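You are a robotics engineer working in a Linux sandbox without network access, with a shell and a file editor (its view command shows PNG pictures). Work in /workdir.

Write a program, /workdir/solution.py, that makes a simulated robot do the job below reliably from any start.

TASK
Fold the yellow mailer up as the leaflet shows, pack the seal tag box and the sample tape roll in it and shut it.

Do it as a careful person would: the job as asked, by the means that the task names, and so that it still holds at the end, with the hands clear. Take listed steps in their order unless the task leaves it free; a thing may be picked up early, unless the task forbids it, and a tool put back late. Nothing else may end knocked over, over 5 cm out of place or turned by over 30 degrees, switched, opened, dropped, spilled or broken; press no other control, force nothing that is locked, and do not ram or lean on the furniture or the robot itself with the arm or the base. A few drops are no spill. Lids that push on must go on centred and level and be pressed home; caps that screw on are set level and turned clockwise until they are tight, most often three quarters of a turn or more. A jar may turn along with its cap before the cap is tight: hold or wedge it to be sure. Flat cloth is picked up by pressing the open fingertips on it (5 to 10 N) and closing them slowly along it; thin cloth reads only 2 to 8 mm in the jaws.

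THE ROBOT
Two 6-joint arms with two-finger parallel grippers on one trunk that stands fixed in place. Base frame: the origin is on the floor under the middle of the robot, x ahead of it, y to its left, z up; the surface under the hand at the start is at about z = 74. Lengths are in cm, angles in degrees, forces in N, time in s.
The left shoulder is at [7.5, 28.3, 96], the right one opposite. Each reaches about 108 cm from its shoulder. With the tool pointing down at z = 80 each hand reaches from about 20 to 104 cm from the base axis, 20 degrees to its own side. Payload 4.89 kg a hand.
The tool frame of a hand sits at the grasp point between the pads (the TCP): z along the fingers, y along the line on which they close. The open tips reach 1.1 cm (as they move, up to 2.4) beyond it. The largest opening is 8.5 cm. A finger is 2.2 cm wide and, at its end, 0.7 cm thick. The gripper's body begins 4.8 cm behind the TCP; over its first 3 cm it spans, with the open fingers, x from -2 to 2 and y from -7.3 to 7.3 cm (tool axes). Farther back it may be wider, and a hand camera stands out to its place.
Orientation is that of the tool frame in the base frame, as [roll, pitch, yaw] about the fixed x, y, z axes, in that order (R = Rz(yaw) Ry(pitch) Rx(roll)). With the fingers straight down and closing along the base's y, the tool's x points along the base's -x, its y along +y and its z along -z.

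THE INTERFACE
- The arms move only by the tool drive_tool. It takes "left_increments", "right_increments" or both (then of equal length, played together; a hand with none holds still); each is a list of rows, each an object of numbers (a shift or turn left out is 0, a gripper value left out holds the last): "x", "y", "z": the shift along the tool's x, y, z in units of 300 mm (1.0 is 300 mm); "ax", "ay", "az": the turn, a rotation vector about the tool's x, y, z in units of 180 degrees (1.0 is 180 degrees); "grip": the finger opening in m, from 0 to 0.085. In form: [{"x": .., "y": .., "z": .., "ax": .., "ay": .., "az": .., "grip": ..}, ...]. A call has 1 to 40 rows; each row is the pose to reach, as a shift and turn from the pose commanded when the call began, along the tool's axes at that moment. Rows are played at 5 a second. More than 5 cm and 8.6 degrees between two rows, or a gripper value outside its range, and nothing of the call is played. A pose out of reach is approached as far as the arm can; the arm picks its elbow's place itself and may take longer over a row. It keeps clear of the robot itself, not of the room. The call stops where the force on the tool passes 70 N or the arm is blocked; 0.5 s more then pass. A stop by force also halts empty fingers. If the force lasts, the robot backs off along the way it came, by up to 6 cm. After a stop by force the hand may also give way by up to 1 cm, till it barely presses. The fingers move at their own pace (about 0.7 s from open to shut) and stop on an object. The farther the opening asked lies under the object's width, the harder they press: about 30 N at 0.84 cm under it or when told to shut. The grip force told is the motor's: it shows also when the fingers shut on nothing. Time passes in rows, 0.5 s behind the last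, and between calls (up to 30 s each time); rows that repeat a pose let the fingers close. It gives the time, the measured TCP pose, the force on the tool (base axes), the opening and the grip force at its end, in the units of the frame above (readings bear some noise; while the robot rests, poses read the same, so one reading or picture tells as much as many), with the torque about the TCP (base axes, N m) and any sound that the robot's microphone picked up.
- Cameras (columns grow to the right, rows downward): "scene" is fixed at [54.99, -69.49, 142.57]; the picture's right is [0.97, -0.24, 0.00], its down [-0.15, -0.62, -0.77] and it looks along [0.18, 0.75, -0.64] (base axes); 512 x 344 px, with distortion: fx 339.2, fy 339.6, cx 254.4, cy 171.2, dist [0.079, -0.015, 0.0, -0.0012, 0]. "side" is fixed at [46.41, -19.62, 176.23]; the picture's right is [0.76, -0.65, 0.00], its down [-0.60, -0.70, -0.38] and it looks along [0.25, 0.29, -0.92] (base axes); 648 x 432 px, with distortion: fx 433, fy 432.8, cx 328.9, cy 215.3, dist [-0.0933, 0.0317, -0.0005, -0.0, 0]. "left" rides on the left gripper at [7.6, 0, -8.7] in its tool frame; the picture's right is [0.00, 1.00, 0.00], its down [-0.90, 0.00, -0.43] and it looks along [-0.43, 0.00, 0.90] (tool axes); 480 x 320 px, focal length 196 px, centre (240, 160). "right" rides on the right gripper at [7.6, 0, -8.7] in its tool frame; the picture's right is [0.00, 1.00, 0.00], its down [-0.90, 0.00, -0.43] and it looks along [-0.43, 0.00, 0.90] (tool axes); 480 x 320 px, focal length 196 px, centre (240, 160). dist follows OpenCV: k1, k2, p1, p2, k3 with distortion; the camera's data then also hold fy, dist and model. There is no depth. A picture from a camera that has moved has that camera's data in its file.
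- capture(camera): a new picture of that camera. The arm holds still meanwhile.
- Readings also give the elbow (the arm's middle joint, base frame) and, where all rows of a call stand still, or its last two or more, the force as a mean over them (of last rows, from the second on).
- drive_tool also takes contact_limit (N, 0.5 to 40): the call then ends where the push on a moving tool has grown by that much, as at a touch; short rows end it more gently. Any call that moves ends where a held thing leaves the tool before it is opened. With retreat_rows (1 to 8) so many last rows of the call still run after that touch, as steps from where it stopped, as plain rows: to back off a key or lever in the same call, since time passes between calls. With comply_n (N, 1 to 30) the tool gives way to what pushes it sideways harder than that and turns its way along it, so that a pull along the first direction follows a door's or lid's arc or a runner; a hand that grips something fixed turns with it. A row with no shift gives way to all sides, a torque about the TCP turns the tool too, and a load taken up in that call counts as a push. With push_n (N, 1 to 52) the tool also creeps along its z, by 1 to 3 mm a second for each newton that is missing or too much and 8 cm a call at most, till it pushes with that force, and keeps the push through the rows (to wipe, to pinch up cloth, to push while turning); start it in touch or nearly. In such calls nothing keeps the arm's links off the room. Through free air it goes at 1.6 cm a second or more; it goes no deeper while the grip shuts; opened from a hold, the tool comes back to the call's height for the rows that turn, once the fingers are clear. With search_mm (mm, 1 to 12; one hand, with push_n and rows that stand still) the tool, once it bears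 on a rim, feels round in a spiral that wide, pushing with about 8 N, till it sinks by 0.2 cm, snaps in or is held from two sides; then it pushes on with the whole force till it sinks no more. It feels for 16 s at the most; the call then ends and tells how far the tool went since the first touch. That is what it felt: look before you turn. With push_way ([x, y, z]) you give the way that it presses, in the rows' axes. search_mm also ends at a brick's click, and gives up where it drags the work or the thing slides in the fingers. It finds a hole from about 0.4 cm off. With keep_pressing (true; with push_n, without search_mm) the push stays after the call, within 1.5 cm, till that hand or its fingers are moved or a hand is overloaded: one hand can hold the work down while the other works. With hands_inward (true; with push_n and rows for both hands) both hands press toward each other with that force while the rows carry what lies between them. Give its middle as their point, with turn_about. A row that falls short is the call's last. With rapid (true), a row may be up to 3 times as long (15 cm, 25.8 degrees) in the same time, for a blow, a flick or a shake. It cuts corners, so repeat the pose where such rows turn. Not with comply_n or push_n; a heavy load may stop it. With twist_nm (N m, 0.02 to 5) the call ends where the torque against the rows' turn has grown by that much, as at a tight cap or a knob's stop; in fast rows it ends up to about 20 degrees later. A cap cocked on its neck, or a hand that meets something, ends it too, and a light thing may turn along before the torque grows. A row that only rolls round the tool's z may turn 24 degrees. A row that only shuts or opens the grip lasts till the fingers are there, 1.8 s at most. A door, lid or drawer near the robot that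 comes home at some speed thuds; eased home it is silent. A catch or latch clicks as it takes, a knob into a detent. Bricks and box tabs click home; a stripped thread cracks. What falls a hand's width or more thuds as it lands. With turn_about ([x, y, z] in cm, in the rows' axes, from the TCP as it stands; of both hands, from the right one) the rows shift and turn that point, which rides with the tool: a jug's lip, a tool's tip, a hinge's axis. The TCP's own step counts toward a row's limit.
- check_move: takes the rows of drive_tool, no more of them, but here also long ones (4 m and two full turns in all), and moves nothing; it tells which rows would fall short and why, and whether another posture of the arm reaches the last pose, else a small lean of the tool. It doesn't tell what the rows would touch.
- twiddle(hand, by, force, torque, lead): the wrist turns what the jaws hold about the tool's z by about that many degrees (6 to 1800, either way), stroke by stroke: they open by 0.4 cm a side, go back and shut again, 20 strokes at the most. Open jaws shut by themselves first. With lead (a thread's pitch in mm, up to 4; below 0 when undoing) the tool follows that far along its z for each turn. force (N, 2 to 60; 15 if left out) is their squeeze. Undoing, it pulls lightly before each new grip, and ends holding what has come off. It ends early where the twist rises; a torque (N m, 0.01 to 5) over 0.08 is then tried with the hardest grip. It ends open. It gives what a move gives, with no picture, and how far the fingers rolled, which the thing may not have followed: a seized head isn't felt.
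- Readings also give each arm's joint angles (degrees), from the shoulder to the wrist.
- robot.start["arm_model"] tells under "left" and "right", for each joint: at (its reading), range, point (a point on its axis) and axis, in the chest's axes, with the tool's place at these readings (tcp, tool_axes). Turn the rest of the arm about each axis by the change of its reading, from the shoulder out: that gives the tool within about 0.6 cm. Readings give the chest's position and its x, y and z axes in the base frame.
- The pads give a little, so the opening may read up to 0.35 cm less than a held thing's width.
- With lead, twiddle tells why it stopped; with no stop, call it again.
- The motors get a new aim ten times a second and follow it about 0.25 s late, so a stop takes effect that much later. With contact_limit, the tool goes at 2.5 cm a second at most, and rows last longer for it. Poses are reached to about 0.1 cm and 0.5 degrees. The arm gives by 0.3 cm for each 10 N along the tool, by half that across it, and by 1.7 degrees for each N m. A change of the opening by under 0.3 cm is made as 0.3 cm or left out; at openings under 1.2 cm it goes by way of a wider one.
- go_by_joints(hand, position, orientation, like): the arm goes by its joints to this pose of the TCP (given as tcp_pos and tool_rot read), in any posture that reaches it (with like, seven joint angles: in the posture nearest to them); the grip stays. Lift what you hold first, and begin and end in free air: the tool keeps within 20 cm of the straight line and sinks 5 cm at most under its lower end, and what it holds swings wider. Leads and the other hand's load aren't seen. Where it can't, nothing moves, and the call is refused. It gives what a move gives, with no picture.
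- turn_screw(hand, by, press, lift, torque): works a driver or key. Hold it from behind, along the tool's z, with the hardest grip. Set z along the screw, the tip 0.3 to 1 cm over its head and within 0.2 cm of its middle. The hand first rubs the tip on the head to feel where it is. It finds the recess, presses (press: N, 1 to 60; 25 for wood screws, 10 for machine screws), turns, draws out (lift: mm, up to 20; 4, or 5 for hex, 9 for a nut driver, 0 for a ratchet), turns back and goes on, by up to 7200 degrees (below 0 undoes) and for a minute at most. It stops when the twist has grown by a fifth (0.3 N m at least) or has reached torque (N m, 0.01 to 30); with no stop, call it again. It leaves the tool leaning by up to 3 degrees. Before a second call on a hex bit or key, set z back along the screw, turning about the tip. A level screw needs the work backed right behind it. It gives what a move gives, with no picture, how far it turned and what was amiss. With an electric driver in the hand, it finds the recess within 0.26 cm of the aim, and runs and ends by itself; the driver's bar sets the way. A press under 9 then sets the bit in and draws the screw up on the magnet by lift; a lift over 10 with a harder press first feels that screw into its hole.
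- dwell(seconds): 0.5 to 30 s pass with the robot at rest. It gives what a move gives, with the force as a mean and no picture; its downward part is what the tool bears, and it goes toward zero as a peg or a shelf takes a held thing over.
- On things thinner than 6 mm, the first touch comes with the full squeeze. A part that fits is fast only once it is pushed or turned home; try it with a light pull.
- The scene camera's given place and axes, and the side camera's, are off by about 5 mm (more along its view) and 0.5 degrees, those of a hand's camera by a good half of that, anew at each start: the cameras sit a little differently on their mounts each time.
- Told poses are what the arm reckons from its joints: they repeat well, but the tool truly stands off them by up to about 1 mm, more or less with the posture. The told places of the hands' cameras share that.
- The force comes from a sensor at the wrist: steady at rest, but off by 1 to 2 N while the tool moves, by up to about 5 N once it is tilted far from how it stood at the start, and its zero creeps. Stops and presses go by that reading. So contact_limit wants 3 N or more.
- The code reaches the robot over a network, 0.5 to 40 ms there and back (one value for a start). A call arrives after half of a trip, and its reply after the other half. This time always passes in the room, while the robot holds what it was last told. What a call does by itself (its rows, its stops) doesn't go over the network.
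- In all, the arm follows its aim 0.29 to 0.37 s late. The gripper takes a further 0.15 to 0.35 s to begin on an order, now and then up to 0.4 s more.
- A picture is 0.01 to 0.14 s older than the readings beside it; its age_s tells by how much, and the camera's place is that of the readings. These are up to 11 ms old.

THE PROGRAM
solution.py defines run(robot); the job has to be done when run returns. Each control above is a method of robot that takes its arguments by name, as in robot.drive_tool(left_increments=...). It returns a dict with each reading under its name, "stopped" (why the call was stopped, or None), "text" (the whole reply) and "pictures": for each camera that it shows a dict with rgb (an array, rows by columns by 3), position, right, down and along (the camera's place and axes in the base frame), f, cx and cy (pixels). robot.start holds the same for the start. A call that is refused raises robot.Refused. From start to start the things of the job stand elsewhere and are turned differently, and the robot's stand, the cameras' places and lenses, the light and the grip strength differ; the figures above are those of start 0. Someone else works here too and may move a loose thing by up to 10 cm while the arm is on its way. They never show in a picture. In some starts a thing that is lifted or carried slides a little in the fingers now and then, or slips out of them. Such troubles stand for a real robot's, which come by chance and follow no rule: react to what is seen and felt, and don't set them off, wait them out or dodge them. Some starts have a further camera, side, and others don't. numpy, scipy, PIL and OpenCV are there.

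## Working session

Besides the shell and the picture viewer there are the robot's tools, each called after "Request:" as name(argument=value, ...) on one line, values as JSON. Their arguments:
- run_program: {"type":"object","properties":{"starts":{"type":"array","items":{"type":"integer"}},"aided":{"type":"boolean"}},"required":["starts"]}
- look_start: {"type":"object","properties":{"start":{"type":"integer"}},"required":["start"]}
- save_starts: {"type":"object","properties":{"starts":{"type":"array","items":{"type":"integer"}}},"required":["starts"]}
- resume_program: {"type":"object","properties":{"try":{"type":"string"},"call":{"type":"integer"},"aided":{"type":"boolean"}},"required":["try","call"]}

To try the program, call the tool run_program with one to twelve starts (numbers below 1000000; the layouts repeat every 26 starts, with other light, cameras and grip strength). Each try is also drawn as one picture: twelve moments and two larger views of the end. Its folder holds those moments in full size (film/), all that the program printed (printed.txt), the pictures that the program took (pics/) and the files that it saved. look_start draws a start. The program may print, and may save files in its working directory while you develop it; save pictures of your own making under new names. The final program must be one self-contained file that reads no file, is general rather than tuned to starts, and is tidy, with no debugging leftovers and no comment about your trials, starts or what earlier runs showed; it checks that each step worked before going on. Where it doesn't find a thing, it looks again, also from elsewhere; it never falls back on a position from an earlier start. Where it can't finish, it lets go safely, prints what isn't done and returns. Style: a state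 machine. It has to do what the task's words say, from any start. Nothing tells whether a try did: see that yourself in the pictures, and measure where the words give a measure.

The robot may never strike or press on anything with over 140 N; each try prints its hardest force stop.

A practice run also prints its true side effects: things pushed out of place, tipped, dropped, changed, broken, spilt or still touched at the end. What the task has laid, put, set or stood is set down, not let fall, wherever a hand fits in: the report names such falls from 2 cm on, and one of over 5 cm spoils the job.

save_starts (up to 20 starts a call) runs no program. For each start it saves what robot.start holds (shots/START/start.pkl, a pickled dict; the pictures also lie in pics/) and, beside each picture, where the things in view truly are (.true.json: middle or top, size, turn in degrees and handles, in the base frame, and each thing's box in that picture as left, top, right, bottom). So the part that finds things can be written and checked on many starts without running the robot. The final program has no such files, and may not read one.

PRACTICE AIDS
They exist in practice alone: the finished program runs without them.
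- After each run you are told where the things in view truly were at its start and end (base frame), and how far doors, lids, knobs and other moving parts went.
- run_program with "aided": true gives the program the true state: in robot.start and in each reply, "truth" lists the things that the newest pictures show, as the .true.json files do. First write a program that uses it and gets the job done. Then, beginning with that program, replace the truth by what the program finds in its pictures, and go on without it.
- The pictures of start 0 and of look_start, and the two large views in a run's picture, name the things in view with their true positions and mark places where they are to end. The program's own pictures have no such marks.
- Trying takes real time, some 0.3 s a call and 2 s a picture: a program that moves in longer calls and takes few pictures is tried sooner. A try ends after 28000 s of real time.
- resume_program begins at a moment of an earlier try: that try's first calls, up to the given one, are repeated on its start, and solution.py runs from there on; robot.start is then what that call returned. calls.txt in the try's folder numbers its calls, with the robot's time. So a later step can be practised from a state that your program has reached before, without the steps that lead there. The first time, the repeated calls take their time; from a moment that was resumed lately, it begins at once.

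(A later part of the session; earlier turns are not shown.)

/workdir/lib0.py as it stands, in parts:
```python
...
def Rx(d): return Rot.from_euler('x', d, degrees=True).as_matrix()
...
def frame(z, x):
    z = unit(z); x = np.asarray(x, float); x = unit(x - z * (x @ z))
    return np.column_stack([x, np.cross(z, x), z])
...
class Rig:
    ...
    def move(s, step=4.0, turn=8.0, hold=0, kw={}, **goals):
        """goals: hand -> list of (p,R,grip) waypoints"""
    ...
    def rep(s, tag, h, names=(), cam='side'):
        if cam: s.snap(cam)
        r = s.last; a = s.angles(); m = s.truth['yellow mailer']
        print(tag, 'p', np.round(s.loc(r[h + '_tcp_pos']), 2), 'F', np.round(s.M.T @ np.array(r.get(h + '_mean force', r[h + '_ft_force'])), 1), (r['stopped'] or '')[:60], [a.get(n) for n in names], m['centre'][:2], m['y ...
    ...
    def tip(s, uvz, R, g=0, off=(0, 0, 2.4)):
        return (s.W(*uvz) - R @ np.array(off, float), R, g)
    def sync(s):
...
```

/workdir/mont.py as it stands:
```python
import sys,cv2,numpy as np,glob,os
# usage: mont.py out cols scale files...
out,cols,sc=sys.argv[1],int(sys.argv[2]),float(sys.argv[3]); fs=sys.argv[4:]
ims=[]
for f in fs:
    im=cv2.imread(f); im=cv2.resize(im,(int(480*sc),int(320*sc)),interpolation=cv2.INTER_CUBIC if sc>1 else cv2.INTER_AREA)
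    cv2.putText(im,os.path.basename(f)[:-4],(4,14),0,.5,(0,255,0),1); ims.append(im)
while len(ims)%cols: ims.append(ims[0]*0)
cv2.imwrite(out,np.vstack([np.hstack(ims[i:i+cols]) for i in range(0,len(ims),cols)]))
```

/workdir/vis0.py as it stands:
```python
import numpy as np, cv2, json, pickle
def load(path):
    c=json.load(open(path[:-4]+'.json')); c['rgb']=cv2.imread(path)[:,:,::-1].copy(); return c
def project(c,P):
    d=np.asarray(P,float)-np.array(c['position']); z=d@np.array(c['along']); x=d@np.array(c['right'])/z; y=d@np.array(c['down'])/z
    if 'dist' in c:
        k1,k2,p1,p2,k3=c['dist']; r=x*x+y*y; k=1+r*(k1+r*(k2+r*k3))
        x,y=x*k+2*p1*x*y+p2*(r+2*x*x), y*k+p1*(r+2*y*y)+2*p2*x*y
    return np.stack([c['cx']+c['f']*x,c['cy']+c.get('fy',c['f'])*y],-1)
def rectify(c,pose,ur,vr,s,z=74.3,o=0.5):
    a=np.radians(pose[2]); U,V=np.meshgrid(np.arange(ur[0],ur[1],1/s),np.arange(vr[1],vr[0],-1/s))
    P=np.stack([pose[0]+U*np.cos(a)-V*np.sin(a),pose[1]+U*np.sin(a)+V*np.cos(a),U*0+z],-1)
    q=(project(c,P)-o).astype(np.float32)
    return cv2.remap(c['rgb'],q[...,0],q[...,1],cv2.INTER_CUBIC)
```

Request:
resume_program(try="011_start17", call=8, aided=true)

```text
start 17: the program ran to its end; ended at 133 s after 51 calls; force stops 0; side effects: sample mailer is still touched; sample mailer front is still touched; picture: runs/012_start17/film.png
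truly, at the start (base frame, cm): yellow mailer middle [73.3, 2.7, 74.1], turned -93.0 degrees; seal tag box middle [83.5, 32.9, 74.8], turned -37.0 degrees; yellow mailer inside top [73.7, 2.7, 74.3], turned -93.0 degrees; sample tape roll middle [74.7, -29.5, 74.9], turned -14.0 degrees; yellow mailer right front ear middle [64.7, -8.2, 74.1], turned to -0.0 degrees (shut 90.0, open 0.0); yellow mailer right inner wall middle [72.4, -16.4, 74.1], turned to -0.0 degrees (shut 90.0, open 0.0); yellow mailer right wall top middle [72.6, -13.1, 74.1], turned to -0.0 degrees (shut 90.0, open 0.0); yellow mailer right outer wall middle [72.7, -9.7, 74.1], turned to -0.0 degrees (shut 90.0, open 0.0); yellow mailer left inner wall middle [74.2, 21.7, 74.1], turned to -0.0 degrees (shut 90.0, open 0.0); yellow mailer front wall middle [65.1, 3.1, 74.1], turned to 0.0 degrees (shut 90.0, open 0.0); yellow mailer left front ear middle [65.8, 14.3, 74.1], turned to -0.0 degrees (shut 90.0, open 0.0); yellow mailer left wall top middle [74.0, 18.4, 74.1], turned to -0.0 degrees (shut 90.0, open 0.0); yellow mailer left outer wall middle [73.9, 15.1, 74.1], turned to -0.0 degrees (shut 90.0, open 0.0); yellow mailer right back ear middle [80.8, -8.9, 74.1], turned to 0.0 degrees (shut 90.0, open 0.0); yellow mailer left back ear middle [81.9, 13.5, 74.1], turned to 0.0 degrees (shut 90.0, open 0.0); yellow mailer back wall middle [81.5, 2.3, 74.1], turned to -0.0 degrees (shut 90.0, open 0.0)
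truly, at the end (base frame, cm): yellow mailer middle [66.5, 2.8, 74.1], turned -90.0 degrees; seal tag box middle [83.5, 32.9, 74.8], turned -37.0 degrees; yellow mailer inside top [66.9, 2.8, 74.3], turned -90.0 degrees; sample tape roll middle [74.7, -29.5, 74.9], turned -14.0 degrees; yellow mailer front wall middle [60.6, 2.8, 77.0], turned to 73.7 degrees (shut 90.0, open 0.0); yellow mailer back wall middle [74.8, 2.7, 74.2], turned to 0.0 degrees (shut 90.0, open 0.0); yellow mailer right front ear middle [60.6, -8.5, 76.9], turned to 0.0 degrees (shut 90.0, open 0.0); yellow mailer left back ear middle [74.6, 14.0, 74.2], turned to 0.0 degrees (shut 90.0, open 0.0); yellow mailer left outer wall middle [66.6, 15.2, 74.2], turned to 0.2 degrees (shut 90.0, open 0.0); yellow mailer left front ear middle [60.6, 14.0, 76.9], turned to 0.0 degrees (shut 90.0, open 0.0); yellow mailer left wall top middle [66.6, 18.5, 74.2], turned to -0.0 degrees (shut 90.0, open 0.0); yellow mailer lid middle [82.8, 2.7, 74.2], turned to -0.0 degrees (shut 90.0, open 0.0); yellow mailer right outer wall middle [66.5, -9.6, 74.2], turned to 0.2 degrees (shut 90.0, open 0.0); yellow mailer left lid wing middle [82.8, 13.1, 74.2], turned to 0.0 degrees (shut 90.0, open 0.0); yellow mailer right back ear middle [74.6, -8.5, 74.2], turned to 0.0 degrees (shut 90.0, open 0.0); yellow mailer left inner wall middle [66.6, 21.8, 74.2], turned to -0.0 degrees (shut 90.0, open 0.0)
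truly, parts that move: yellow mailer right front ear turns from 90 (shut) to 0 (open) degrees: -0 at the start, -0 to -0 on the way, 0 at the end; yellow mailer right inner wall turns from 90 (shut) to 0 (open) degrees: -0 at the start, -0 to -0 on the way, 0 at the end; yellow mailer right wall top turns from 90 (shut) to 0 (open) degrees: -0 at the start, -0 to -0 on the way, -0 at the end; yellow mailer right outer wall turns from 90 (shut) to 0 (open) degrees: -0 at the start, -0 to 0.2 on the way, 0.2 at the end; yellow mailer left inner wall turns from 90 (shut) to 0 (open) degrees: -0 at the start, -0 to -0 on the way, -0 at the end; yellow mailer front wall turns from 90 (shut) to 0 (open) degrees: 0 at the start, 0 to 129.5 on the way, 73.7 at the end; yellow mailer left front ear turns from 90 (shut) to 0 (open) degrees: -0 at the start, -0 to -0 on the way, 0 at the end; yellow mailer left wall top turns from 90 (shut) to 0 (open) degrees: -0 at the start, -0 to -0 on the way, -0 at the end
pose [66.34  2.74] -90.4 74.2 0 {}
hold p [-3.54  2.99  2.74] F [-0.5 -6.7 24. ]  [] [66.3, 2.7] -90.0 
pose [66.34  2.74] -90.4 74.1 0 {}
under p [  3.02 -12.05  -0.72] F [-2.8 -6.6 -0.3]  [2.3, 0.0, 0.0] [66.3, 2.7] -90.0 
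push0 p [  3.04 -12.04   0.98] F [-2.4 -4.9 -3.1]  [15.3, 0.0, 0.7] [66.4, 2.7] -90.0 1
push15 p [  2.99 -11.97   2.23] F [-1.4 -5.  -3.2]  [23.1, 0.0, 1.4] [66.5, 2.8] -90.0 1
  free p [  3.05 -11.87  -0.13] F [-2.3 -4.2  1.3]  [8.7, 0.0, 0.1] [66.5, 2.8] -90.0 
push30 p [  3.03 -11.51   3.4 ] F [-3.  -5.  -3.2]  [34.0, 0.0, 1.5] [66.5, 2.8] -90.0 1
  free p [  3.03 -11.89  -0.04] F [-2.2 -4.   1.4]  [14.7, 0.0, 0.1] [66.5, 2.8] -90.0 
push45 p [  3.01 -10.85   4.39] F [-2.9 -5.2 -3.4]  [44.8, 0.0, 1.7] [66.5, 2.8] -90.0 2
  free p [  3.03 -11.93  -0.11] F [-2.6 -4.1  1.3]  [20.8, 0.0, 0.1] [66.5, 2.8] -90.0 
push60 p [ 3.   -9.92  5.21] F [-3.6 -6.2 -2. ]  [60.3, 0.0, 0.1] [66.5, 2.8] -90.0 
  free p [  3.03 -12.08   1.11] F [-2.2 -3.8  1.4]  [29.2, 0.0, 0.1] [66.5, 2.8] -90.0 
push90 p [ 3.02 -7.6   5.99] F [-2.7 -7.4 -0.9]  [85.6, 0.0, 0.1] [66.5, 2.8] -90.0 
  free p [  3.03 -11.53   3.5 ] F [-2.4 -4.1  1.2]  [43.5, 0.0, 0.1] [66.5, 2.8] -90.0 
later p [  3.03 -11.53   3.5 ] F [-2.4 -4.1  1.2]  [43.5, 0.0, 0.1] [66.5, 2.8] -90.0 
later p [  3.03 -11.53   3.5 ] F [-2.4 -4.1  1.2]  [43.5, 0.0, 0.1] [66.5, 2.8] -90.0 
push105 p [ 3.04 -6.43  5.93] F [-1.8 -7.7  2.3]  [99.3, 0.0, 0.1] [66.5, 2.8] -90.0 
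  free p [  2.98 -10.81   4.46] F [-2.2 -4.1  1.5]  [51.0, 0.0, 0.1] [66.5, 2.8] -90.0 
push120 p [ 3.03 -5.26  5.55] F [-2.8 -6.7  4.7]  [114.5, 0.0, 0.1] [66.5, 2.8] -90.0 
  free p [ 2.95 -9.83  5.22] F [-2.3 -4.   1.5]  [60.9, 0.0, 0.1] [66.5, 2.8] -90.0 
push135 p [ 2.99 -4.29  4.91] F [-3.  -7.4  6. ]  [129.5, 0.0, 0.0] [66.5, 2.8] -90.0 
  free p [ 3.04 -8.73  5.77] F [-2.4 -4.2  1. ]  [73.7, 0.0, 0.0] [66.5, 2.8] -90.0 
later p [ 3.04 -8.73  5.77] F [-2.4 -4.2  1. ]  [73.7, 0.0, 0.0] [66.5, 2.8] -90.0 
later p [ 3.04 -8.73  5.77] F [-2.4 -4.2  1. ]  [73.7, 0.0, 0.0] [66.5, 2.8] -90.0
```

```bash
cd /workdir
tail -4 runs/012_start17/calls.txt
cat > exp.py <<'E'
def run(robot):
    g = Rig(robot); M=g.sync()
    D0 = frame([0,0,-1],[1,0,0])
    R1=M@Rx(40)@D0; A=(0,-.6,2.4); B=(0,.6,2.4)
    N=['front wall','right front ear','back wall']
    def push(th,r=4.7):
        t=np.radians(th)
        return g.tip((3,-5.16-r*np.cos(t)-.15*np.sin(t),.15+r*np.sin(t)-.15*np.cos(t)),R1,0,A if th<135 else B)
    def free():
        g.move(right=[push(a) for a in (120,90,60,45)],hold=2,step=1); g.rep('  free','right',N)
    free()
    for th,w in ((130,20),(145,0),(160,0),(175,0),(185,0),(185,20)):
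        g.move(right=[push(a) for a in range(60,th,15)]+[push(th)],hold=4,step=.7); g.rep('push%d'%th,'right',N)
        if w: robot.dwell(seconds=w); g.rep('later','right',N)
        free()
E
cat lib0.py exp.py > solution.py
```

```text
56 117.9 s dwell
57 117.9 s capture
58 133.4 s dwell
59 133.4 s capture
```

Request:
resume_program(try="012_start17", call=55, aided=true)

```text
start 17: the program ran to its end; ended at 197 s after 32 calls; force stops 0; side effects: sample mailer is still touched; picture: runs/013_start17/film.png
truly, at the start (base frame, cm): yellow mailer middle [73.3, 2.7, 74.1], turned -93.0 degrees; seal tag box middle [83.5, 32.9, 74.8], turned -37.0 degrees; yellow mailer inside top [73.7, 2.7, 74.3], turned -93.0 degrees; sample tape roll middle [74.7, -29.5, 74.9], turned -14.0 degrees; yellow mailer right front ear middle [64.7, -8.2, 74.1], turned to -0.0 degrees (shut 90.0, open 0.0); yellow mailer right inner wall middle [72.4, -16.4, 74.1], turned to -0.0 degrees (shut 90.0, open 0.0); yellow mailer right wall top middle [72.6, -13.1, 74.1], turned to -0.0 degrees (shut 90.0, open 0.0); yellow mailer right outer wall middle [72.7, -9.7, 74.1], turned to -0.0 degrees (shut 90.0, open 0.0); yellow mailer left inner wall middle [74.2, 21.7, 74.1], turned to -0.0 degrees (shut 90.0, open 0.0); yellow mailer front wall middle [65.1, 3.1, 74.1], turned to 0.0 degrees (shut 90.0, open 0.0); yellow mailer left front ear middle [65.8, 14.3, 74.1], turned to -0.0 degrees (shut 90.0, open 0.0); yellow mailer left wall top middle [74.0, 18.4, 74.1], turned to -0.0 degrees (shut 90.0, open 0.0); yellow mailer left outer wall middle [73.9, 15.1, 74.1], turned to -0.0 degrees (shut 90.0, open 0.0); yellow mailer right back ear middle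 [80.8, -8.9, 74.1], turned to 0.0 degrees (shut 90.0, open 0.0); yellow mailer left back ear middle [81.9, 13.5, 74.1], turned to 0.0 degrees (shut 90.0, open 0.0); yellow mailer back wall middle [81.5, 2.3, 74.1], turned to -0.0 degrees (shut 90.0, open 0.0)
truly, at the end (base frame, cm): yellow mailer middle [66.7, 2.7, 74.1], turned -89.0 degrees; seal tag box middle [83.5, 32.9, 74.8], turned -37.0 degrees; yellow mailer inside top [67.1, 2.7, 74.3], turned -89.0 degrees; sample tape roll middle [74.7, -29.5, 74.9], turned -14.0 degrees; yellow mailer back wall middle [74.9, 2.8, 74.2], turned to 0.0 degrees (shut 90.0, open 0.0); yellow mailer front wall middle [61.9, 2.7, 77.1], turned to 97.2 degrees (shut 90.0, open 0.0); yellow mailer right front ear middle [60.5, -7.9, 77.2], turned to -45.3 degrees (shut 90.0, open 0.0); yellow mailer left back ear middle [74.6, 14.1, 74.2], turned to 0.0 degrees (shut 90.0, open 0.0); yellow mailer left outer wall middle [66.6, 15.1, 74.2], turned to 0.0 degrees (shut 90.0, open 0.0); yellow mailer left front ear middle [60.2, 13.2, 77.2], turned to -45.3 degrees (shut 90.0, open 0.0); yellow mailer left wall top middle [66.5, 18.5, 74.2], turned to -0.0 degrees (shut 90.0, open 0.0); yellow mailer lid middle [83.0, 2.9, 74.2], turned to -0.0 degrees (shut 90.0, open 0.0); yellow mailer left lid wing middle [82.8, 13.4, 74.2], turned to 0.0 degrees (shut 90.0, open 0.0); yellow mailer right outer wall middle [66.9, -9.7, 74.2], turned to 0.0 degrees (shut 90.0, open 0.0); yellow mailer right back ear middle [74.9, -8.4, 74.2], turned to 0.0 degrees (shut 90.0, open 0.0); yellow mailer left inner wall middle [66.5, 21.8, 74.2], turned to -0.0 degrees (shut 90.0, open 0.0)
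truly, parts that move: yellow mailer right front ear turns from 90 (shut) to 0 (open) degrees: -0 at the start, -78.9 to -0 on the way, -45.3 at the end; yellow mailer right inner wall turns from 90 (shut) to 0 (open) degrees: -0 at the start, -0 to -0 on the way, 0 at the end; yellow mailer right wall top turns from 90 (shut) to 0 (open) degrees: -0 at the start, -0 to -0 on the way, -0 at the end; yellow mailer right outer wall turns from 90 (shut) to 0 (open) degrees: -0 at the start, -0 to 0.2 on the way, 0 at the end; yellow mailer left inner wall turns from 90 (shut) to 0 (open) degrees: -0 at the start, -0 to -0 on the way, -0 at the end; yellow mailer front wall turns from 90 (shut) to 0 (open) degrees: 0 at the start, 0 to 162.1 on the way, 97.2 at the end; yellow mailer left front ear turns from 90 (shut) to 0 (open) degrees: -0 at the start, -78.9 to -0 on the way, -45.3 at the end; yellow mailer left wall top turns from 90 (shut) to 0 (open) degrees: -0 at the start, -0 to -0 on the way, -0 at the end
pose [66.54  2.76] -90.4 74.1 0 {'fw': 74}
  free p [  2.98 -10.61   4.82] F [-1.6 -3.4  1.4]  [68.8, 0.0, 0.0] [66.5, 2.8] -90.0 
push130 p [ 2.94 -4.32  5.35] F [-1.9 -6.8  3.8]  [127.6, 0.0, 0.0] [66.5, 2.8] -90.0 
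later p [ 2.94 -4.32  5.35] F [-1.9 -6.8  3.8]  [127.7, 0.0, 0.0] [66.6, 2.8] -90.0 
  free p [  2.94 -10.63   4.81] F [-1.6 -3.5  1.6]  [75.0, 0.0, 0.0] [66.6, 2.8] -90.0 
push145 p [ 2.95 -2.73  5.3 ] F [ -0.9 -11.5   5.9]  [140.6, -11.8, 0.0] [66.6, 2.7] -90.0 
  free p [  3.   -10.63   4.77] F [-1.5 -3.4  1.8]  [79.4, -0.9, 0.0] [66.6, 2.7] -90.0 
push160 p [ 2.94 -2.11  4.55] F [  1.4 -15.7  15. ]  [151.6, -44.8, 0.0] [66.6, 2.7] -90.0 
  free p [  3.   -10.6    4.81] F [-1.8 -3.6  1.6]  [84.7, -20.3, 0.0] [66.6, 2.7] -90.0 
push175 p [ 2.95 -1.79  3.78] F [  2.1 -12.   19.1]  [161.0, -77.1, 0.0] [66.7, 2.7] -89.0 
  free p [  2.97 -10.61   4.84] F [-1.8 -3.8  1.8]  [90.6, -38.1, 0.0] [66.7, 2.7] -89.0 
push185 p [ 2.94 -1.77  3.65] F [  3.7 -13.7  32.6]  [162.0, -78.9, 0.0] [66.7, 2.7] -89.0 
  free p [  2.99 -10.61   4.8 ] F [-1.6 -3.3  1.8]  [94.0, -41.8, 0.0] [66.7, 2.7] -89.0 
push185 p [ 2.92 -1.74  3.63] F [  3.9 -13.6  33.7]  [162.1, -78.8, 0.0] [66.7, 2.7] -89.0 
later p [ 2.92 -1.74  3.63] F [  3.9 -13.6  33.7]  [162.1, -78.8, 0.0] [66.7, 2.7] -89.0 
  free p [  2.95 -10.58   4.81] F [-1.6 -3.3  1.8]  [97.2, -45.3, 0.0] [66.7, 2.7] -89.0
```

```bash
cd /workdir
python3 - <<'E'
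from vis0 import *
from scipy.spatial.transform import Rotation as Rot
out=[]
for f,yaw in (('018',-180),('020',-89.8),('023',-89.8),('025',-89.8)):
    c=load(f'runs/003_start17/pics/{f}_right.png'); R=Rot.from_euler('xyz',[180,0,yaw],degrees=True).as_matrix(); p=np.array([62,17,97.98])
    h=R[:,0] if yaw==-180 else R[:,1]
    U,V=np.meshgrid(np.arange(-11,11,1/22),np.arange(-31,4,1/22))
    P=p+U[...,None]*h+V[...,None]*R[:,2]
    q=(project(c,P)-.5).astype(np.float32); im=cv2.remap(c['rgb'],q[...,0],q[...,1],cv2.INTER_CUBIC)[:,:,::-1]
    im=(255*(im/255.)**.55).astype(np.uint8).copy()
    for u in range(-10,11,2): x=int((u+11)*22); cv2.line(im,(x,0),(x,900),(0,200,0),1); cv2.putText(im,str(u),(x+1,10),0,.35,(0,0,255),1)
    for v in range(-30,4,2): y=int((v+31)*22); cv2.line(im,(0,y),(900,y),(0,200,0),1); cv2.putText(im,str(v),(1,y-1),0,.35,(0,0,255),1)
    out.append(im)
cv2.imwrite('tmp/a.png',np.hstack(out))
E
```

```text
(no output)
```

View /workdir/tmp/a.png

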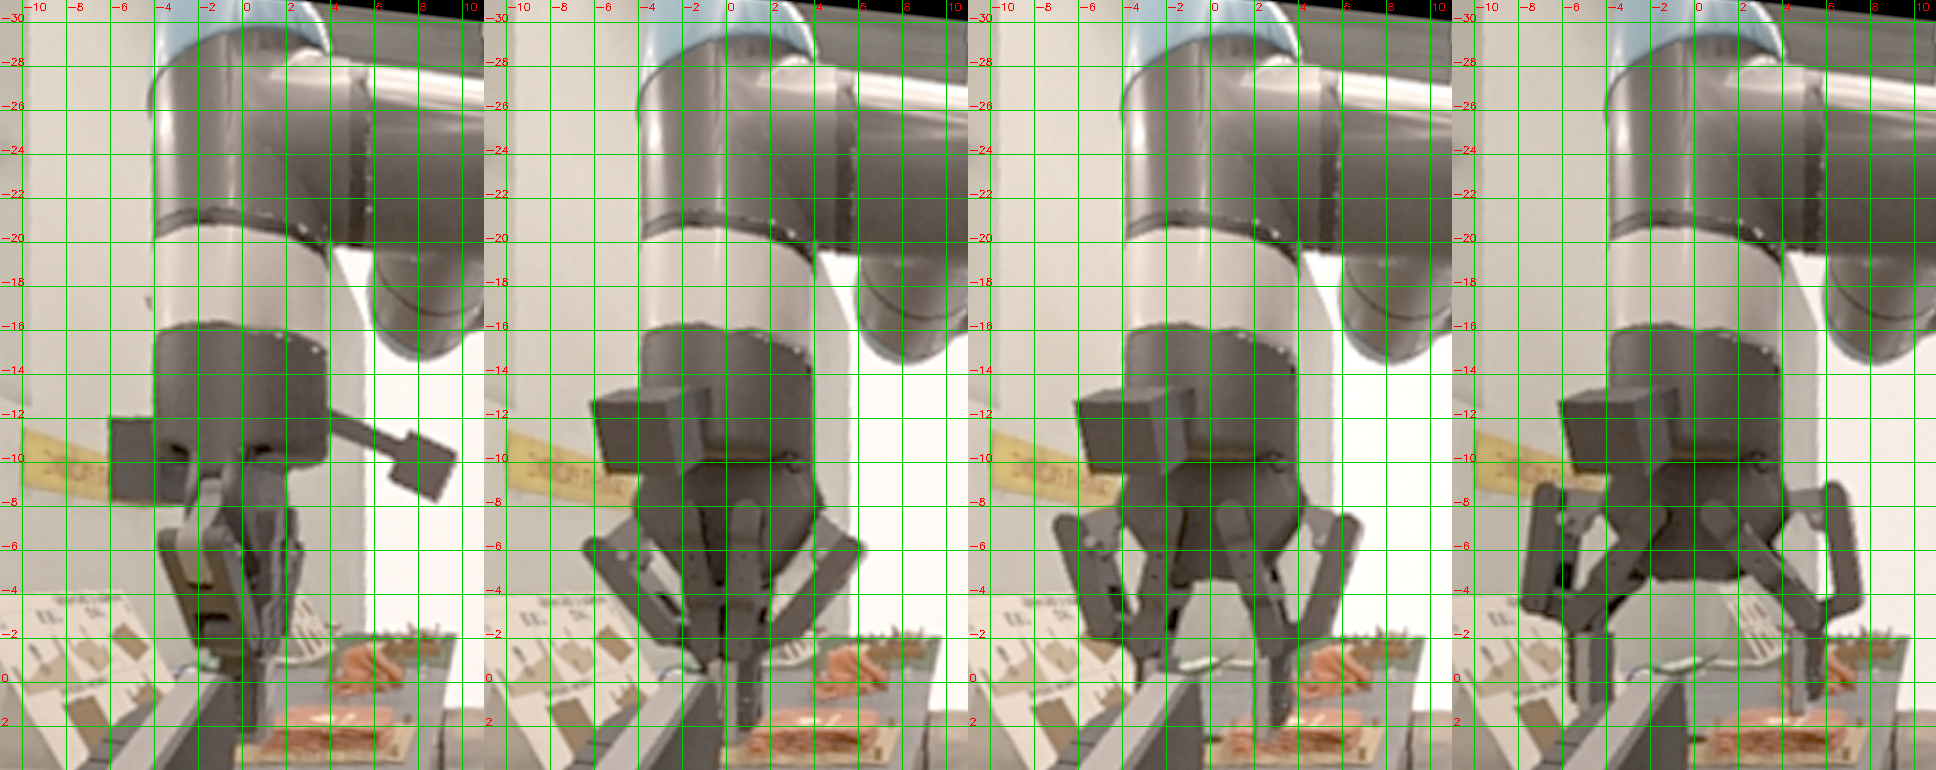

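```bash
cd /workdir; mkdir -p src
cat > src/a_base.py <<'E'
import cv2
import numpy as np
from scipy.optimize import least_squares
from scipy.spatial.transform import Rotation

HANDS = ('left', 'right')
HAND = {-1: 'left', 1: 'right'}
TABLE_Z = 74.0
CARD = 0.3
UP = np.array([0.0, 0.0, 1.0])
SHOULDER = {'left': np.array([6.0, 42.0]), 'right': np.array([6.0, -42.0])}


class Trouble(Exception):
    """A step did not work and cannot be put right."""


def vec(*values):
    return np.array(values, float)


def unit(v):
    v = np.asarray(v, float)
    return v / np.linalg.norm(v)


def sin(degrees):
    return np.sin(np.radians(degrees))


def cos(degrees):
    return np.cos(np.radians(degrees))


def wrap(degrees):
    return (degrees + 180) % 360 - 180


def turn(axis, degrees):
    return Rotation.from_rotvec(np.radians(degrees) * unit(axis)).as_matrix()


def steps(first, last, size):
    return np.linspace(first, last, int(np.ceil(abs(last - first) / size)) + 1)


def attitude(spin=0.0, side=0.0, back=0.0):
    """Tool axes in the mailer's frame: fingers down and camera to the front, spun about the
    vertical, then leant so that the wrist lies toward +u (side) and toward +v (back)."""
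    down = np.array([[0.0, -1.0, 0.0], [-1.0, 0.0, 0.0], [0.0, 0.0, -1.0]])
    return turn((1, 0, 0), -back) @ turn((0, 1, 0), side) @ turn(UP, spin) @ down


def tip_reach(opening):
    """How far the fingertips stand beyond the TCP at this opening."""
    return np.sqrt(32.5 - (opening / 2 - 0.47) ** 2) - 3.27


def tip_extent(axes, direction, opening=0.0):
    """How far the corners of the fingertips stand out from their middle in this direction."""
    along = np.abs(axes.T @ direction)
    return 1.05 * along[0] + (opening / 2 + 0.62) * along[1]


class Frame:
    """A place and heading on the table."""

    def __init__(self, x, y, yaw):
        self.x, self.y, self.yaw = float(x), float(y), float(yaw)
        self.origin = vec(x, y, TABLE_Z)
        self.axes = turn(UP, yaw)

    def world(self, point):
        return self.origin + np.asarray(point, float) @ self.axes.T

    def local(self, point):
        return (np.asarray(point, float) - self.origin) @ self.axes

    def tip(self, point, axes, opening=0.0):
        """The hand's pose that puts the middle between its fingertips at this point."""
        axes = self.axes @ axes
        return self.world(point) - axes[:, 2] * tip_reach(opening), axes, opening

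    def against(self, point, normal, axes, opening=0.0):
        """The hand's pose whose fingertips just touch the plane through this point."""
        normal = unit(normal)
        return self.tip(np.asarray(point, float) + normal * tip_extent(axes, normal, opening), axes, opening)


class Arms:
    """Drives both hands through absolute poses: (position, axes, opening)."""

    def __init__(self, robot):
        self.robot = robot
        self.reply = robot.start
        self.aim = {hand: self.measured(hand) + (self.opening(hand),) for hand in HANDS}

    def measured(self, hand):
        axes = Rotation.from_euler('xyz', self.reply[hand + '_tool_rot'], degrees=True).as_matrix()
        return np.array(self.reply[hand + '_tcp_pos'], float), axes

    def opening(self, hand):
        return float(np.clip(self.reply[hand + '_opening'], 0, 8.5))

    def force(self, hand):
        return np.array(self.reply[hand + '_ft_force'], float)

    def shifted(self, hand, shift=(0, 0, 0), opening=None):
        position, axes, width = self.aim[hand]
        return position + shift, axes, width if opening is None else opening

    def rows(self, hand, poses):
        start, start_axes, _ = self.aim[hand]
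        rows = []
        for position, axes, opening in poses:
            shift = start_axes.T @ (position - start) / 30
            spin = Rotation.from_matrix(start_axes.T @ axes).as_rotvec() / np.pi
            values = [*shift, *spin, np.clip(opening, 0, 8.5) / 100]
            rows.append(dict(zip(('x', 'y', 'z', 'ax', 'ay', 'az', 'grip'), map(float, values))))
        return rows

    def plan(self, paths, step, swing):
        """Cuts the hands' paths into rows that are played together."""
        rows = {hand: [] for hand in paths}
        at = {hand: self.aim[hand] for hand in paths}
        for k in range(max(map(len, paths.values()))):
            goal = {hand: path[min(k, len(path) - 1)] for hand, path in paths.items()}
            spin = {hand: Rotation.from_matrix(at[hand][1].T @ goal[hand][1]).as_rotvec() for hand in paths}
            count = int(np.ceil(max(max(np.linalg.norm(goal[hand][0] - at[hand][0]) / step,
                                        np.degrees(np.linalg.norm(spin[hand])) / swing, 0.5) for hand in paths)))
            for hand in paths:
                (start, axes, width), (end, _, end_width) = at[hand], goal[hand]
                rows[hand] += [(start + (end - start) * t, axes @ Rotation.from_rotvec(spin[hand] * t).as_matrix(),
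                                width + (end_width - width) * t) for t in np.arange(1, count + 1) / count]
            at = goal
        return rows

    def move(self, paths, step=4.0, swing=8.0, hold=0, limit=None):
        """Runs each hand through its pose or list of poses. Tells whether it came to the end."""
        paths = {hand: path if isinstance(path, list) else [path] for hand, path in paths.items()}
        plan = {hand: rows + rows[-1:] * hold for hand, rows in self.plan(paths, step, swing).items()}
        options = {'contact_limit': limit} if limit else {}
        for first in range(0, len(next(iter(plan.values()))), 40):
            part = {hand: rows[first:first + 40] for hand, rows in plan.items()}
            self.reply = self.robot.drive_tool(
                **{hand + '_increments': self.rows(hand, rows) for hand, rows in part.items()}, **options)
            for hand, rows in part.items():
                self.aim[hand] = self.measured(hand) + (rows[-1][2],) if self.reply['stopped'] else rows[-1]
            if self.reply['stopped']:
                return False
        return True

    def wait(self, seconds):
        self.reply = self.robot.dwell(seconds=seconds)

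    def picture(self, camera):
        return self.robot.capture(camera=camera)['pictures'][camera]
E
cat > src/dev.py <<'E'
np.set_printoptions(suppress=True, precision=2, linewidth=200)
PIV={'front wall':(0,-5.16),'back wall':(0,5.16),'left outer wall':(-9.32,0),'right outer wall':(9.32,0)}
def SH(n): return ''.join(w[0] for w in n.split()) if ' ' in n else n
class Dev(Job):
    truth={}
    def note(s, cams):
        for c in cams:
            t=s.robot.capture(camera=c).get('truth')
            if t:
                for x in (t['things'] if isinstance(t, dict) else t): s.truth[x['name']] = x
    def angles(s): return {SH(n.replace('yellow mailer ', '')): round(t['now']) for n, t in s.truth.items() if 'now' in t and abs(t['now'])>1}
    def true_pose(s):
        m=s.truth['yellow mailer']; c=np.array(m['centre'][:2]); A=[];B=[]
        for n,uv in PIV.items():
            t=s.truth.get('yellow mailer '+n)
            if t: A.append(uv);B.append(t['pivot'][:2])
        yaw=m['yaw']
        if len(A)>=2:
            A=np.array(A+[(0,0)]);B=np.array(B+[list(c)]);A0=A-A.mean(0);B0=B-B.mean(0)
            yaw=np.degrees(np.arctan2((A0[:,0]*B0[:,1]-A0[:,1]*B0[:,0]).sum(),(A0*B0).sum()))
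            c=B.mean(0)-turn(UP,yaw)[:2,:2]@A.mean(0)
        return Frame(c[0],c[1],yaw)
    def look(s):
        s.truth={}; s.note(('side','scene','left','right')); s.box=s.true_pose(); m=s.truth['yellow mailer']
        print('LOOK %.2f %.2f %.1f'%(s.box.x,s.box.y,s.box.yaw),m['tilt'] or '',fmt(s.angles()))
    def dbg(s, tag, cams=('side','scene')):
        s.truth={}; s.note(cams); a=s.arms; m=s.truth.get('yellow mailer'); out=''
        if m: f=s.true_pose(); out='d%s %.1f t%s'%(s.box.local(f.origin)[:2],wrap(f.yaw-s.box.yaw),m['tilt'])
        snd=[l for l in a.reply['text'].split('\n') if 'sound' in l or 'heard' in l or 'short' in l]
        print(' ',tag,out,fmt(s.angles()),'L',np.round(s.box.axes.T@a.force('left'),1),'R',np.round(s.box.axes.T@a.force('right'),1),(a.reply['stopped'] or '')[:70],*snd)
def fmt(d): return ' '.join('%s=%s'%kv for kv in sorted(d.items()))
_move=Arms.move
def _m(s,paths,*a,**k):
    ok=_move(s,paths,*a,**k)
    if not ok: print('   STOP',s.reply['stopped'][:150])
    for h in paths:
        e=np.linalg.norm(s.measured(h)[0]-s.aim[h][0])
        if e>1.6: print('   OFF',h,round(e,1),s.reply['text'][:200].split('t: ')[0])
    for l in s.reply['text'].split('\n'):
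        if 'sound' in l or 'heard' in l: print('   ',l)
    return ok
Arms.move=_m
E
cat > src/d_job.py <<'E'
FRONT, BACK, LID, TUCK = -5.16, 5.16, 11.26, 21.23
EAR, OUTER = 8.98, 9.32
HINGE_Z = CARD / 2


def on_wall(side, u, radius, angle):
    """A point on the outer face of the front (side -1) or back wall, and that face's normal."""
    along, normal = vec(0, side * cos(angle), sin(angle)), vec(0, side * sin(angle), -cos(angle))
    return vec(u, side * BACK, HINGE_Z) + radius * along + normal * CARD / 2, normal


class Job:
    def __init__(self, robot):
        self.robot = robot
        self.arms = Arms(robot)
        self.box = None

    def go(self, hand, path, **options):
        return self.arms.move({hand: path}, **options)

    def rest_pose(self, side):
        return self.box.tip((side * 24, -6, 24), attitude())

    def rest(self):
        self.arms.move({HAND[side]: self.rest_pose(side) for side in (-1, 1)})

    def press(self, hand, u, v, axes, opening=0.0, depth=1.1, level=CARD, clear=9.0):
        """Comes down on the mailer and pins it to the table."""
        box = self.box
        self.go(hand, [box.against((u, v, level + rise), UP, axes, opening) for rise in (clear, 1.0)], step=3)
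        position, tool, _ = box.against((u, v, level), UP, axes, opening)
        inward = np.append(unit(SHOULDER[hand] - position[:2]), 0)
        self.go(hand, [(position, tool, opening), (position + depth * (0.3 * inward - UP), tool, opening)],
                step=0.4, hold=2)

    def let_go(self, hand, rise=9.0):
        position, tool = self.arms.measured(hand)
        opening = self.arms.aim[hand][2]
        self.go(hand, [(position + 0.3 * UP, tool, opening)], step=0.4)
        self.go(hand, self.arms.shifted(hand, rise * UP), step=3)

    def reach_under_front(self, axes):
        box = self.box
        self.go('right', [box.tip((14, -17, 14), axes), box.tip((2.5, -15, 3), axes), box.tip((2.5, -14, -2.4), axes),
                          box.tip((2.5, -10.2, -2.4), axes)], step=3)

    def crease_back_wall(self):
        box = self.box
        self.press('left', -3, 9.0, attitude(side=-15))
        self.dbg('press')
        axes = attitude(spin=90, back=-50)
        self.reach_under_front(axes)

        def lift(angle):
            along, normal = vec(0, -cos(angle), sin(angle)), vec(0, -sin(angle), -cos(angle))
            return box.against(vec(2.5, BACK, 0) + 15 * along, normal, axes)
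        self.go('right', [lift(a) for a in steps(0, 50, 5)], step=1)
        self.arms.wait(3)
        self.dbg('lifted')
        self.go('right', [lift(a) for a in steps(50, 10, 5)], step=1.5)
        self.go('right', [box.tip((2.5, -17, 3), axes), box.tip((20, -17, 16), axes)])
        self.let_go('left', 14)
        self.dbg('free')

    def fold_back_wall(self):
        box = self.box
        axes = attitude(spin=-90, back=-50)
        self.go('left', box.tip((-4, -8, 16), axes))
        self.go('left', [box.against((0, -3.3, 7), UP, axes), box.against((0, -4, 1.3), UP, axes)], step=1)
        self.press('left', 0, -4, axes, clear=1.0)
        self.dbg('press')
        axes = attitude(spin=-90, side=52)
        self.go('right', [box.tip((24, 0, 18), axes), box.tip((20, 16, 3), axes), box.tip((15, 16, 1.3), axes)])
        self.go('right', box.tip((10, 16, 1.3), axes), step=1.5)

        def push(angle):
            return box.against(*on_wall(1, np.interp(angle, (40, 110), (10, 7.5)), 11, angle), axes)
        self.go('right', [push(a) for a in steps(15, 138, 6)], step=1)
        self.arms.wait(20)
        self.dbg('over')
        self.go('right', [push(a) for a in steps(138, 66, 8)], step=1.5)
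        self.go('right', [box.tip((20, 10, 12), axes), box.tip((24, 0, 18), axes)])
        self.let_go('left')
        self.dbg('free')

    def fold_front_wall(self):
        box = self.box
        axes = attitude(side=-18, back=-8)
        self.go('left', box.tip((-6, -2, 12), axes))
        self.press('left', -3, 2.8, axes, clear=3)
        self.dbg('press')
        axes = attitude(spin=90, back=-50)
        self.reach_under_front(axes)

        def push(angle):
            return box.against(*on_wall(-1, 2.5, 4.7, angle), axes)
        self.go('right', [push(a) for a in steps(-10, 140, 8)], step=0.7)
        self.arms.wait(20)
        self.dbg('over')
        self.go('right', [push(a) for a in steps(140, 60, 10)], step=1)
        self.go('right', [box.tip((2.5, -14, 7), axes), box.tip((18, -14, 18), axes)])
        self.let_go('left', 3)
        self.go('left', box.tip((-6, -2, 14), attitude(side=-18, back=-8)))
        self.dbg('free')
E
cat > exp.py <<'E'
def run(robot):
    j=Dev(robot); j.look(); a=j.arms
    j.rest()
    j.press('left',0,0,attitude(),8.5,depth=.45)
    j.box=Frame(65.3,2.7,-90)
    p=j.box.tip((0,0,-.15),attitude(),8.5)
    j.go('left',p,step=.5); j.let_go('left'); j.rest(); j.look()
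    j.crease_back_wall()
    j.fold_back_wall(); j.rest(); j.look()
    j.fold_front_wall(); j.rest(); j.look()
E
cat > build.sh <<'E'
#!/bin/bash
cd /workdir; for f in src/[a-z]_*.py src/dev.py exp.py; do cat $f; echo; echo; done > solution.py; python3 -m py_compile solution.py; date
E
chmod +x build.sh; ./build.sh
```

```text
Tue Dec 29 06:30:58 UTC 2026
```

Request:
run_program(starts=[17], aided=true)

```text
start 17: the program ran to its end; ended at 147 s after 76 calls; force stops 1, the hardest at 85 N; side effects: none; picture: runs/014_start17/film.png
truly, at the start (base frame, cm): yellow mailer middle [73.3, 2.7, 74.1], turned -93.0 degrees; seal tag box middle [83.5, 32.9, 74.8], turned -37.0 degrees; yellow mailer inside top [73.7, 2.7, 74.3], turned -93.0 degrees; sample tape roll middle [74.7, -29.5, 74.9], turned -14.0 degrees; yellow mailer right front ear middle [64.7, -8.2, 74.1], turned to -0.0 degrees (shut 90.0, open 0.0); yellow mailer right inner wall middle [72.4, -16.4, 74.1], turned to -0.0 degrees (shut 90.0, open 0.0); yellow mailer right wall top middle [72.6, -13.1, 74.1], turned to -0.0 degrees (shut 90.0, open 0.0); yellow mailer right outer wall middle [72.7, -9.7, 74.1], turned to -0.0 degrees (shut 90.0, open 0.0); yellow mailer left inner wall middle [74.2, 21.7, 74.1], turned to -0.0 degrees (shut 90.0, open 0.0); yellow mailer front wall middle [65.1, 3.1, 74.1], turned to 0.0 degrees (shut 90.0, open 0.0); yellow mailer left front ear middle [65.8, 14.3, 74.1], turned to -0.0 degrees (shut 90.0, open 0.0); yellow mailer left wall top middle [74.0, 18.4, 74.1], turned to -0.0 degrees (shut 90.0, open 0.0); yellow mailer left outer wall middle [73.9, 15.1, 74.1], turned to -0.0 degrees (shut 90.0, open 0.0); yellow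 mailer right back ear middle [80.8, -8.9, 74.1], turned to 0.0 degrees (shut 90.0, open 0.0); yellow mailer left back ear middle [81.9, 13.5, 74.1], turned to 0.0 degrees (shut 90.0, open 0.0); yellow mailer back wall middle [81.5, 2.3, 74.1], turned to -0.0 degrees (shut 90.0, open 0.0)
truly, at the end (base frame, cm): yellow mailer middle [66.5, 3.0, 76.0], turned -91.0 degrees; seal tag box middle [83.5, 32.9, 74.8], turned -37.0 degrees; yellow mailer inside top [66.9, 3.0, 76.0], turned -91.0 degrees; sample tape roll middle [74.7, -29.5, 74.9], turned -14.0 degrees; yellow mailer left front ear middle [59.2, 14.4, 79.0], turned to 1.2 degrees (shut 90.0, open 0.0); yellow mailer left inner wall middle [66.9, 22.1, 76.1], turned to -0.0 degrees (shut 90.0, open 0.0); yellow mailer left wall top middle [66.8, 18.8, 76.1], turned to -0.0 degrees (shut 90.0, open 0.0); yellow mailer left outer wall middle [66.8, 15.4, 76.0], turned to 0.3 degrees (shut 90.0, open 0.0); yellow mailer front wall middle [58.9, 3.2, 78.9], turned to 0.0 degrees (shut 90.0, open 0.0); yellow mailer left back ear middle [74.4, 14.1, 74.2], turned to 0.0 degrees (shut 90.0, open 0.0); yellow mailer left lid wing middle [82.6, 13.2, 74.2], turned to 0.1 degrees (shut 90.0, open 0.0); yellow mailer back wall middle [74.4, 2.9, 74.2], turned to 20.7 degrees (shut 90.0, open 0.0); yellow mailer right front ear middle [58.8, -8.1, 78.9], turned to 0.5 degrees (shut 90.0, open 0.0); yellow mailer lid middle [82.4, 2.7, 74.2], turned to 0.2 degrees (shut 90.0, open 0.0); yellow mailer right outer wall middle [66.3, -9.4, 76.0], turned to 0.2 degrees (shut 90.0, open 0.0); yellow mailer right wall top middle [66.2, -12.7, 76.0], turned to -0.0 degrees (shut 90.0, open 0.0)
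truly, parts that move: yellow mailer right front ear turns from 90 (shut) to 0 (open) degrees: -0 at the start, -0 to 0.5 on the way, 0.5 at the end; yellow mailer right inner wall turns from 90 (shut) to 0 (open) degrees: -0 at the start, -0 to -0 on the way, -0 at the end; yellow mailer right wall top turns from 90 (shut) to 0 (open) degrees: -0 at the start, -0 to -0 on the way, -0 at the end; yellow mailer right outer wall turns from 90 (shut) to 0 (open) degrees: -0 at the start, -0 to 1.1 on the way, 0.2 at the end; yellow mailer left inner wall turns from 90 (shut) to 0 (open) degrees: -0 at the start, -0 to -0 on the way, -0 at the end; yellow mailer front wall turns from 90 (shut) to 0 (open) degrees: 0 at the start, 0 to 5.2 on the way, 0 at the end; yellow mailer left front ear turns from 90 (shut) to 0 (open) degrees: -0 at the start, -0 to 1.2 on the way, 1.2 at the end; yellow mailer left wall top turns from 90 (shut) to 0 (open) degrees: -0 at the start, -0 to -0 on the way, -0 at the end
LOOK 73.28 2.68 -92.5  
LOOK 65.69 2.71 -90.7  
  press d[-0.01 -0.01] 0.1 t0  L [ 2.9  2.5 16. ] R [ 0.  -0.7  0.3] 
  lifted d[-0.01  1.79] 0.2 t50 bw=49 fw=5 L [ 2.8  2.8 17. ] R [-3.  -4.6 -0.3] 
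  free d[-0.04  0.31] 0.1 t22 bw=22 fw=1 low=1 L [ 0.3  0.4 -0.5] R [-2.6 -4.3  0.7] 
  press d[-0.07 -0.13] -0.3 t0 bw=22 fw=1 L [ 1.6  6.2 23.2] R [-2.6 -3.7  1. ] 
   OFF right 29.9 
   OFF right 27.5 
   OFF right 27.2 
  over d[-0.09 -0.23] -0.3 t0 bw=22 fw=1 L [ 0.8  3.9 23.6] R [-6.9 -3.9  0.3] 
   OFF right 25.8 
   OFF right 12.7 
  free d[-0.09 -0.25] -0.3 t0 bw=22 L [-0.6 -0.   1.5] R [-7.8 -4.   0.9] 
   OFF left 25.9 
   OFF right 3.5 
LOOK 65.44 2.80 -91.0  bw=22
   STOP stopped in row 6 (left hand): the force on the tool passed its limit at 85 N (the readings are from after the stop); the commanded pose is now the mea
  press d[-0.11  0.74] -0.2 t0 bw=21 lfe=1 L [ 1.   4.2 20.2] R [-7.7 -3.9  0.7] 
   OFF right 37.6 
   OFF right 32.7 
  over d[-0.11  0.7 ] 0.0 t0 bw=21 lfe=1 L [ 0.6  0.  21. ] R [-7.1 -4.4  0.5] 
   OFF right 34.5 
   OFF right 16.5 
  free d[-0.26  1.06] -0.1 t21 bw=21 lfe=1 L [-0.2 -0.2 -0.2] R [-7.8 -4.1  0.4] 
   OFF right 21.4 
LOOK 66.50 3.04 -91.1 21 bw=21 lfe=1
```

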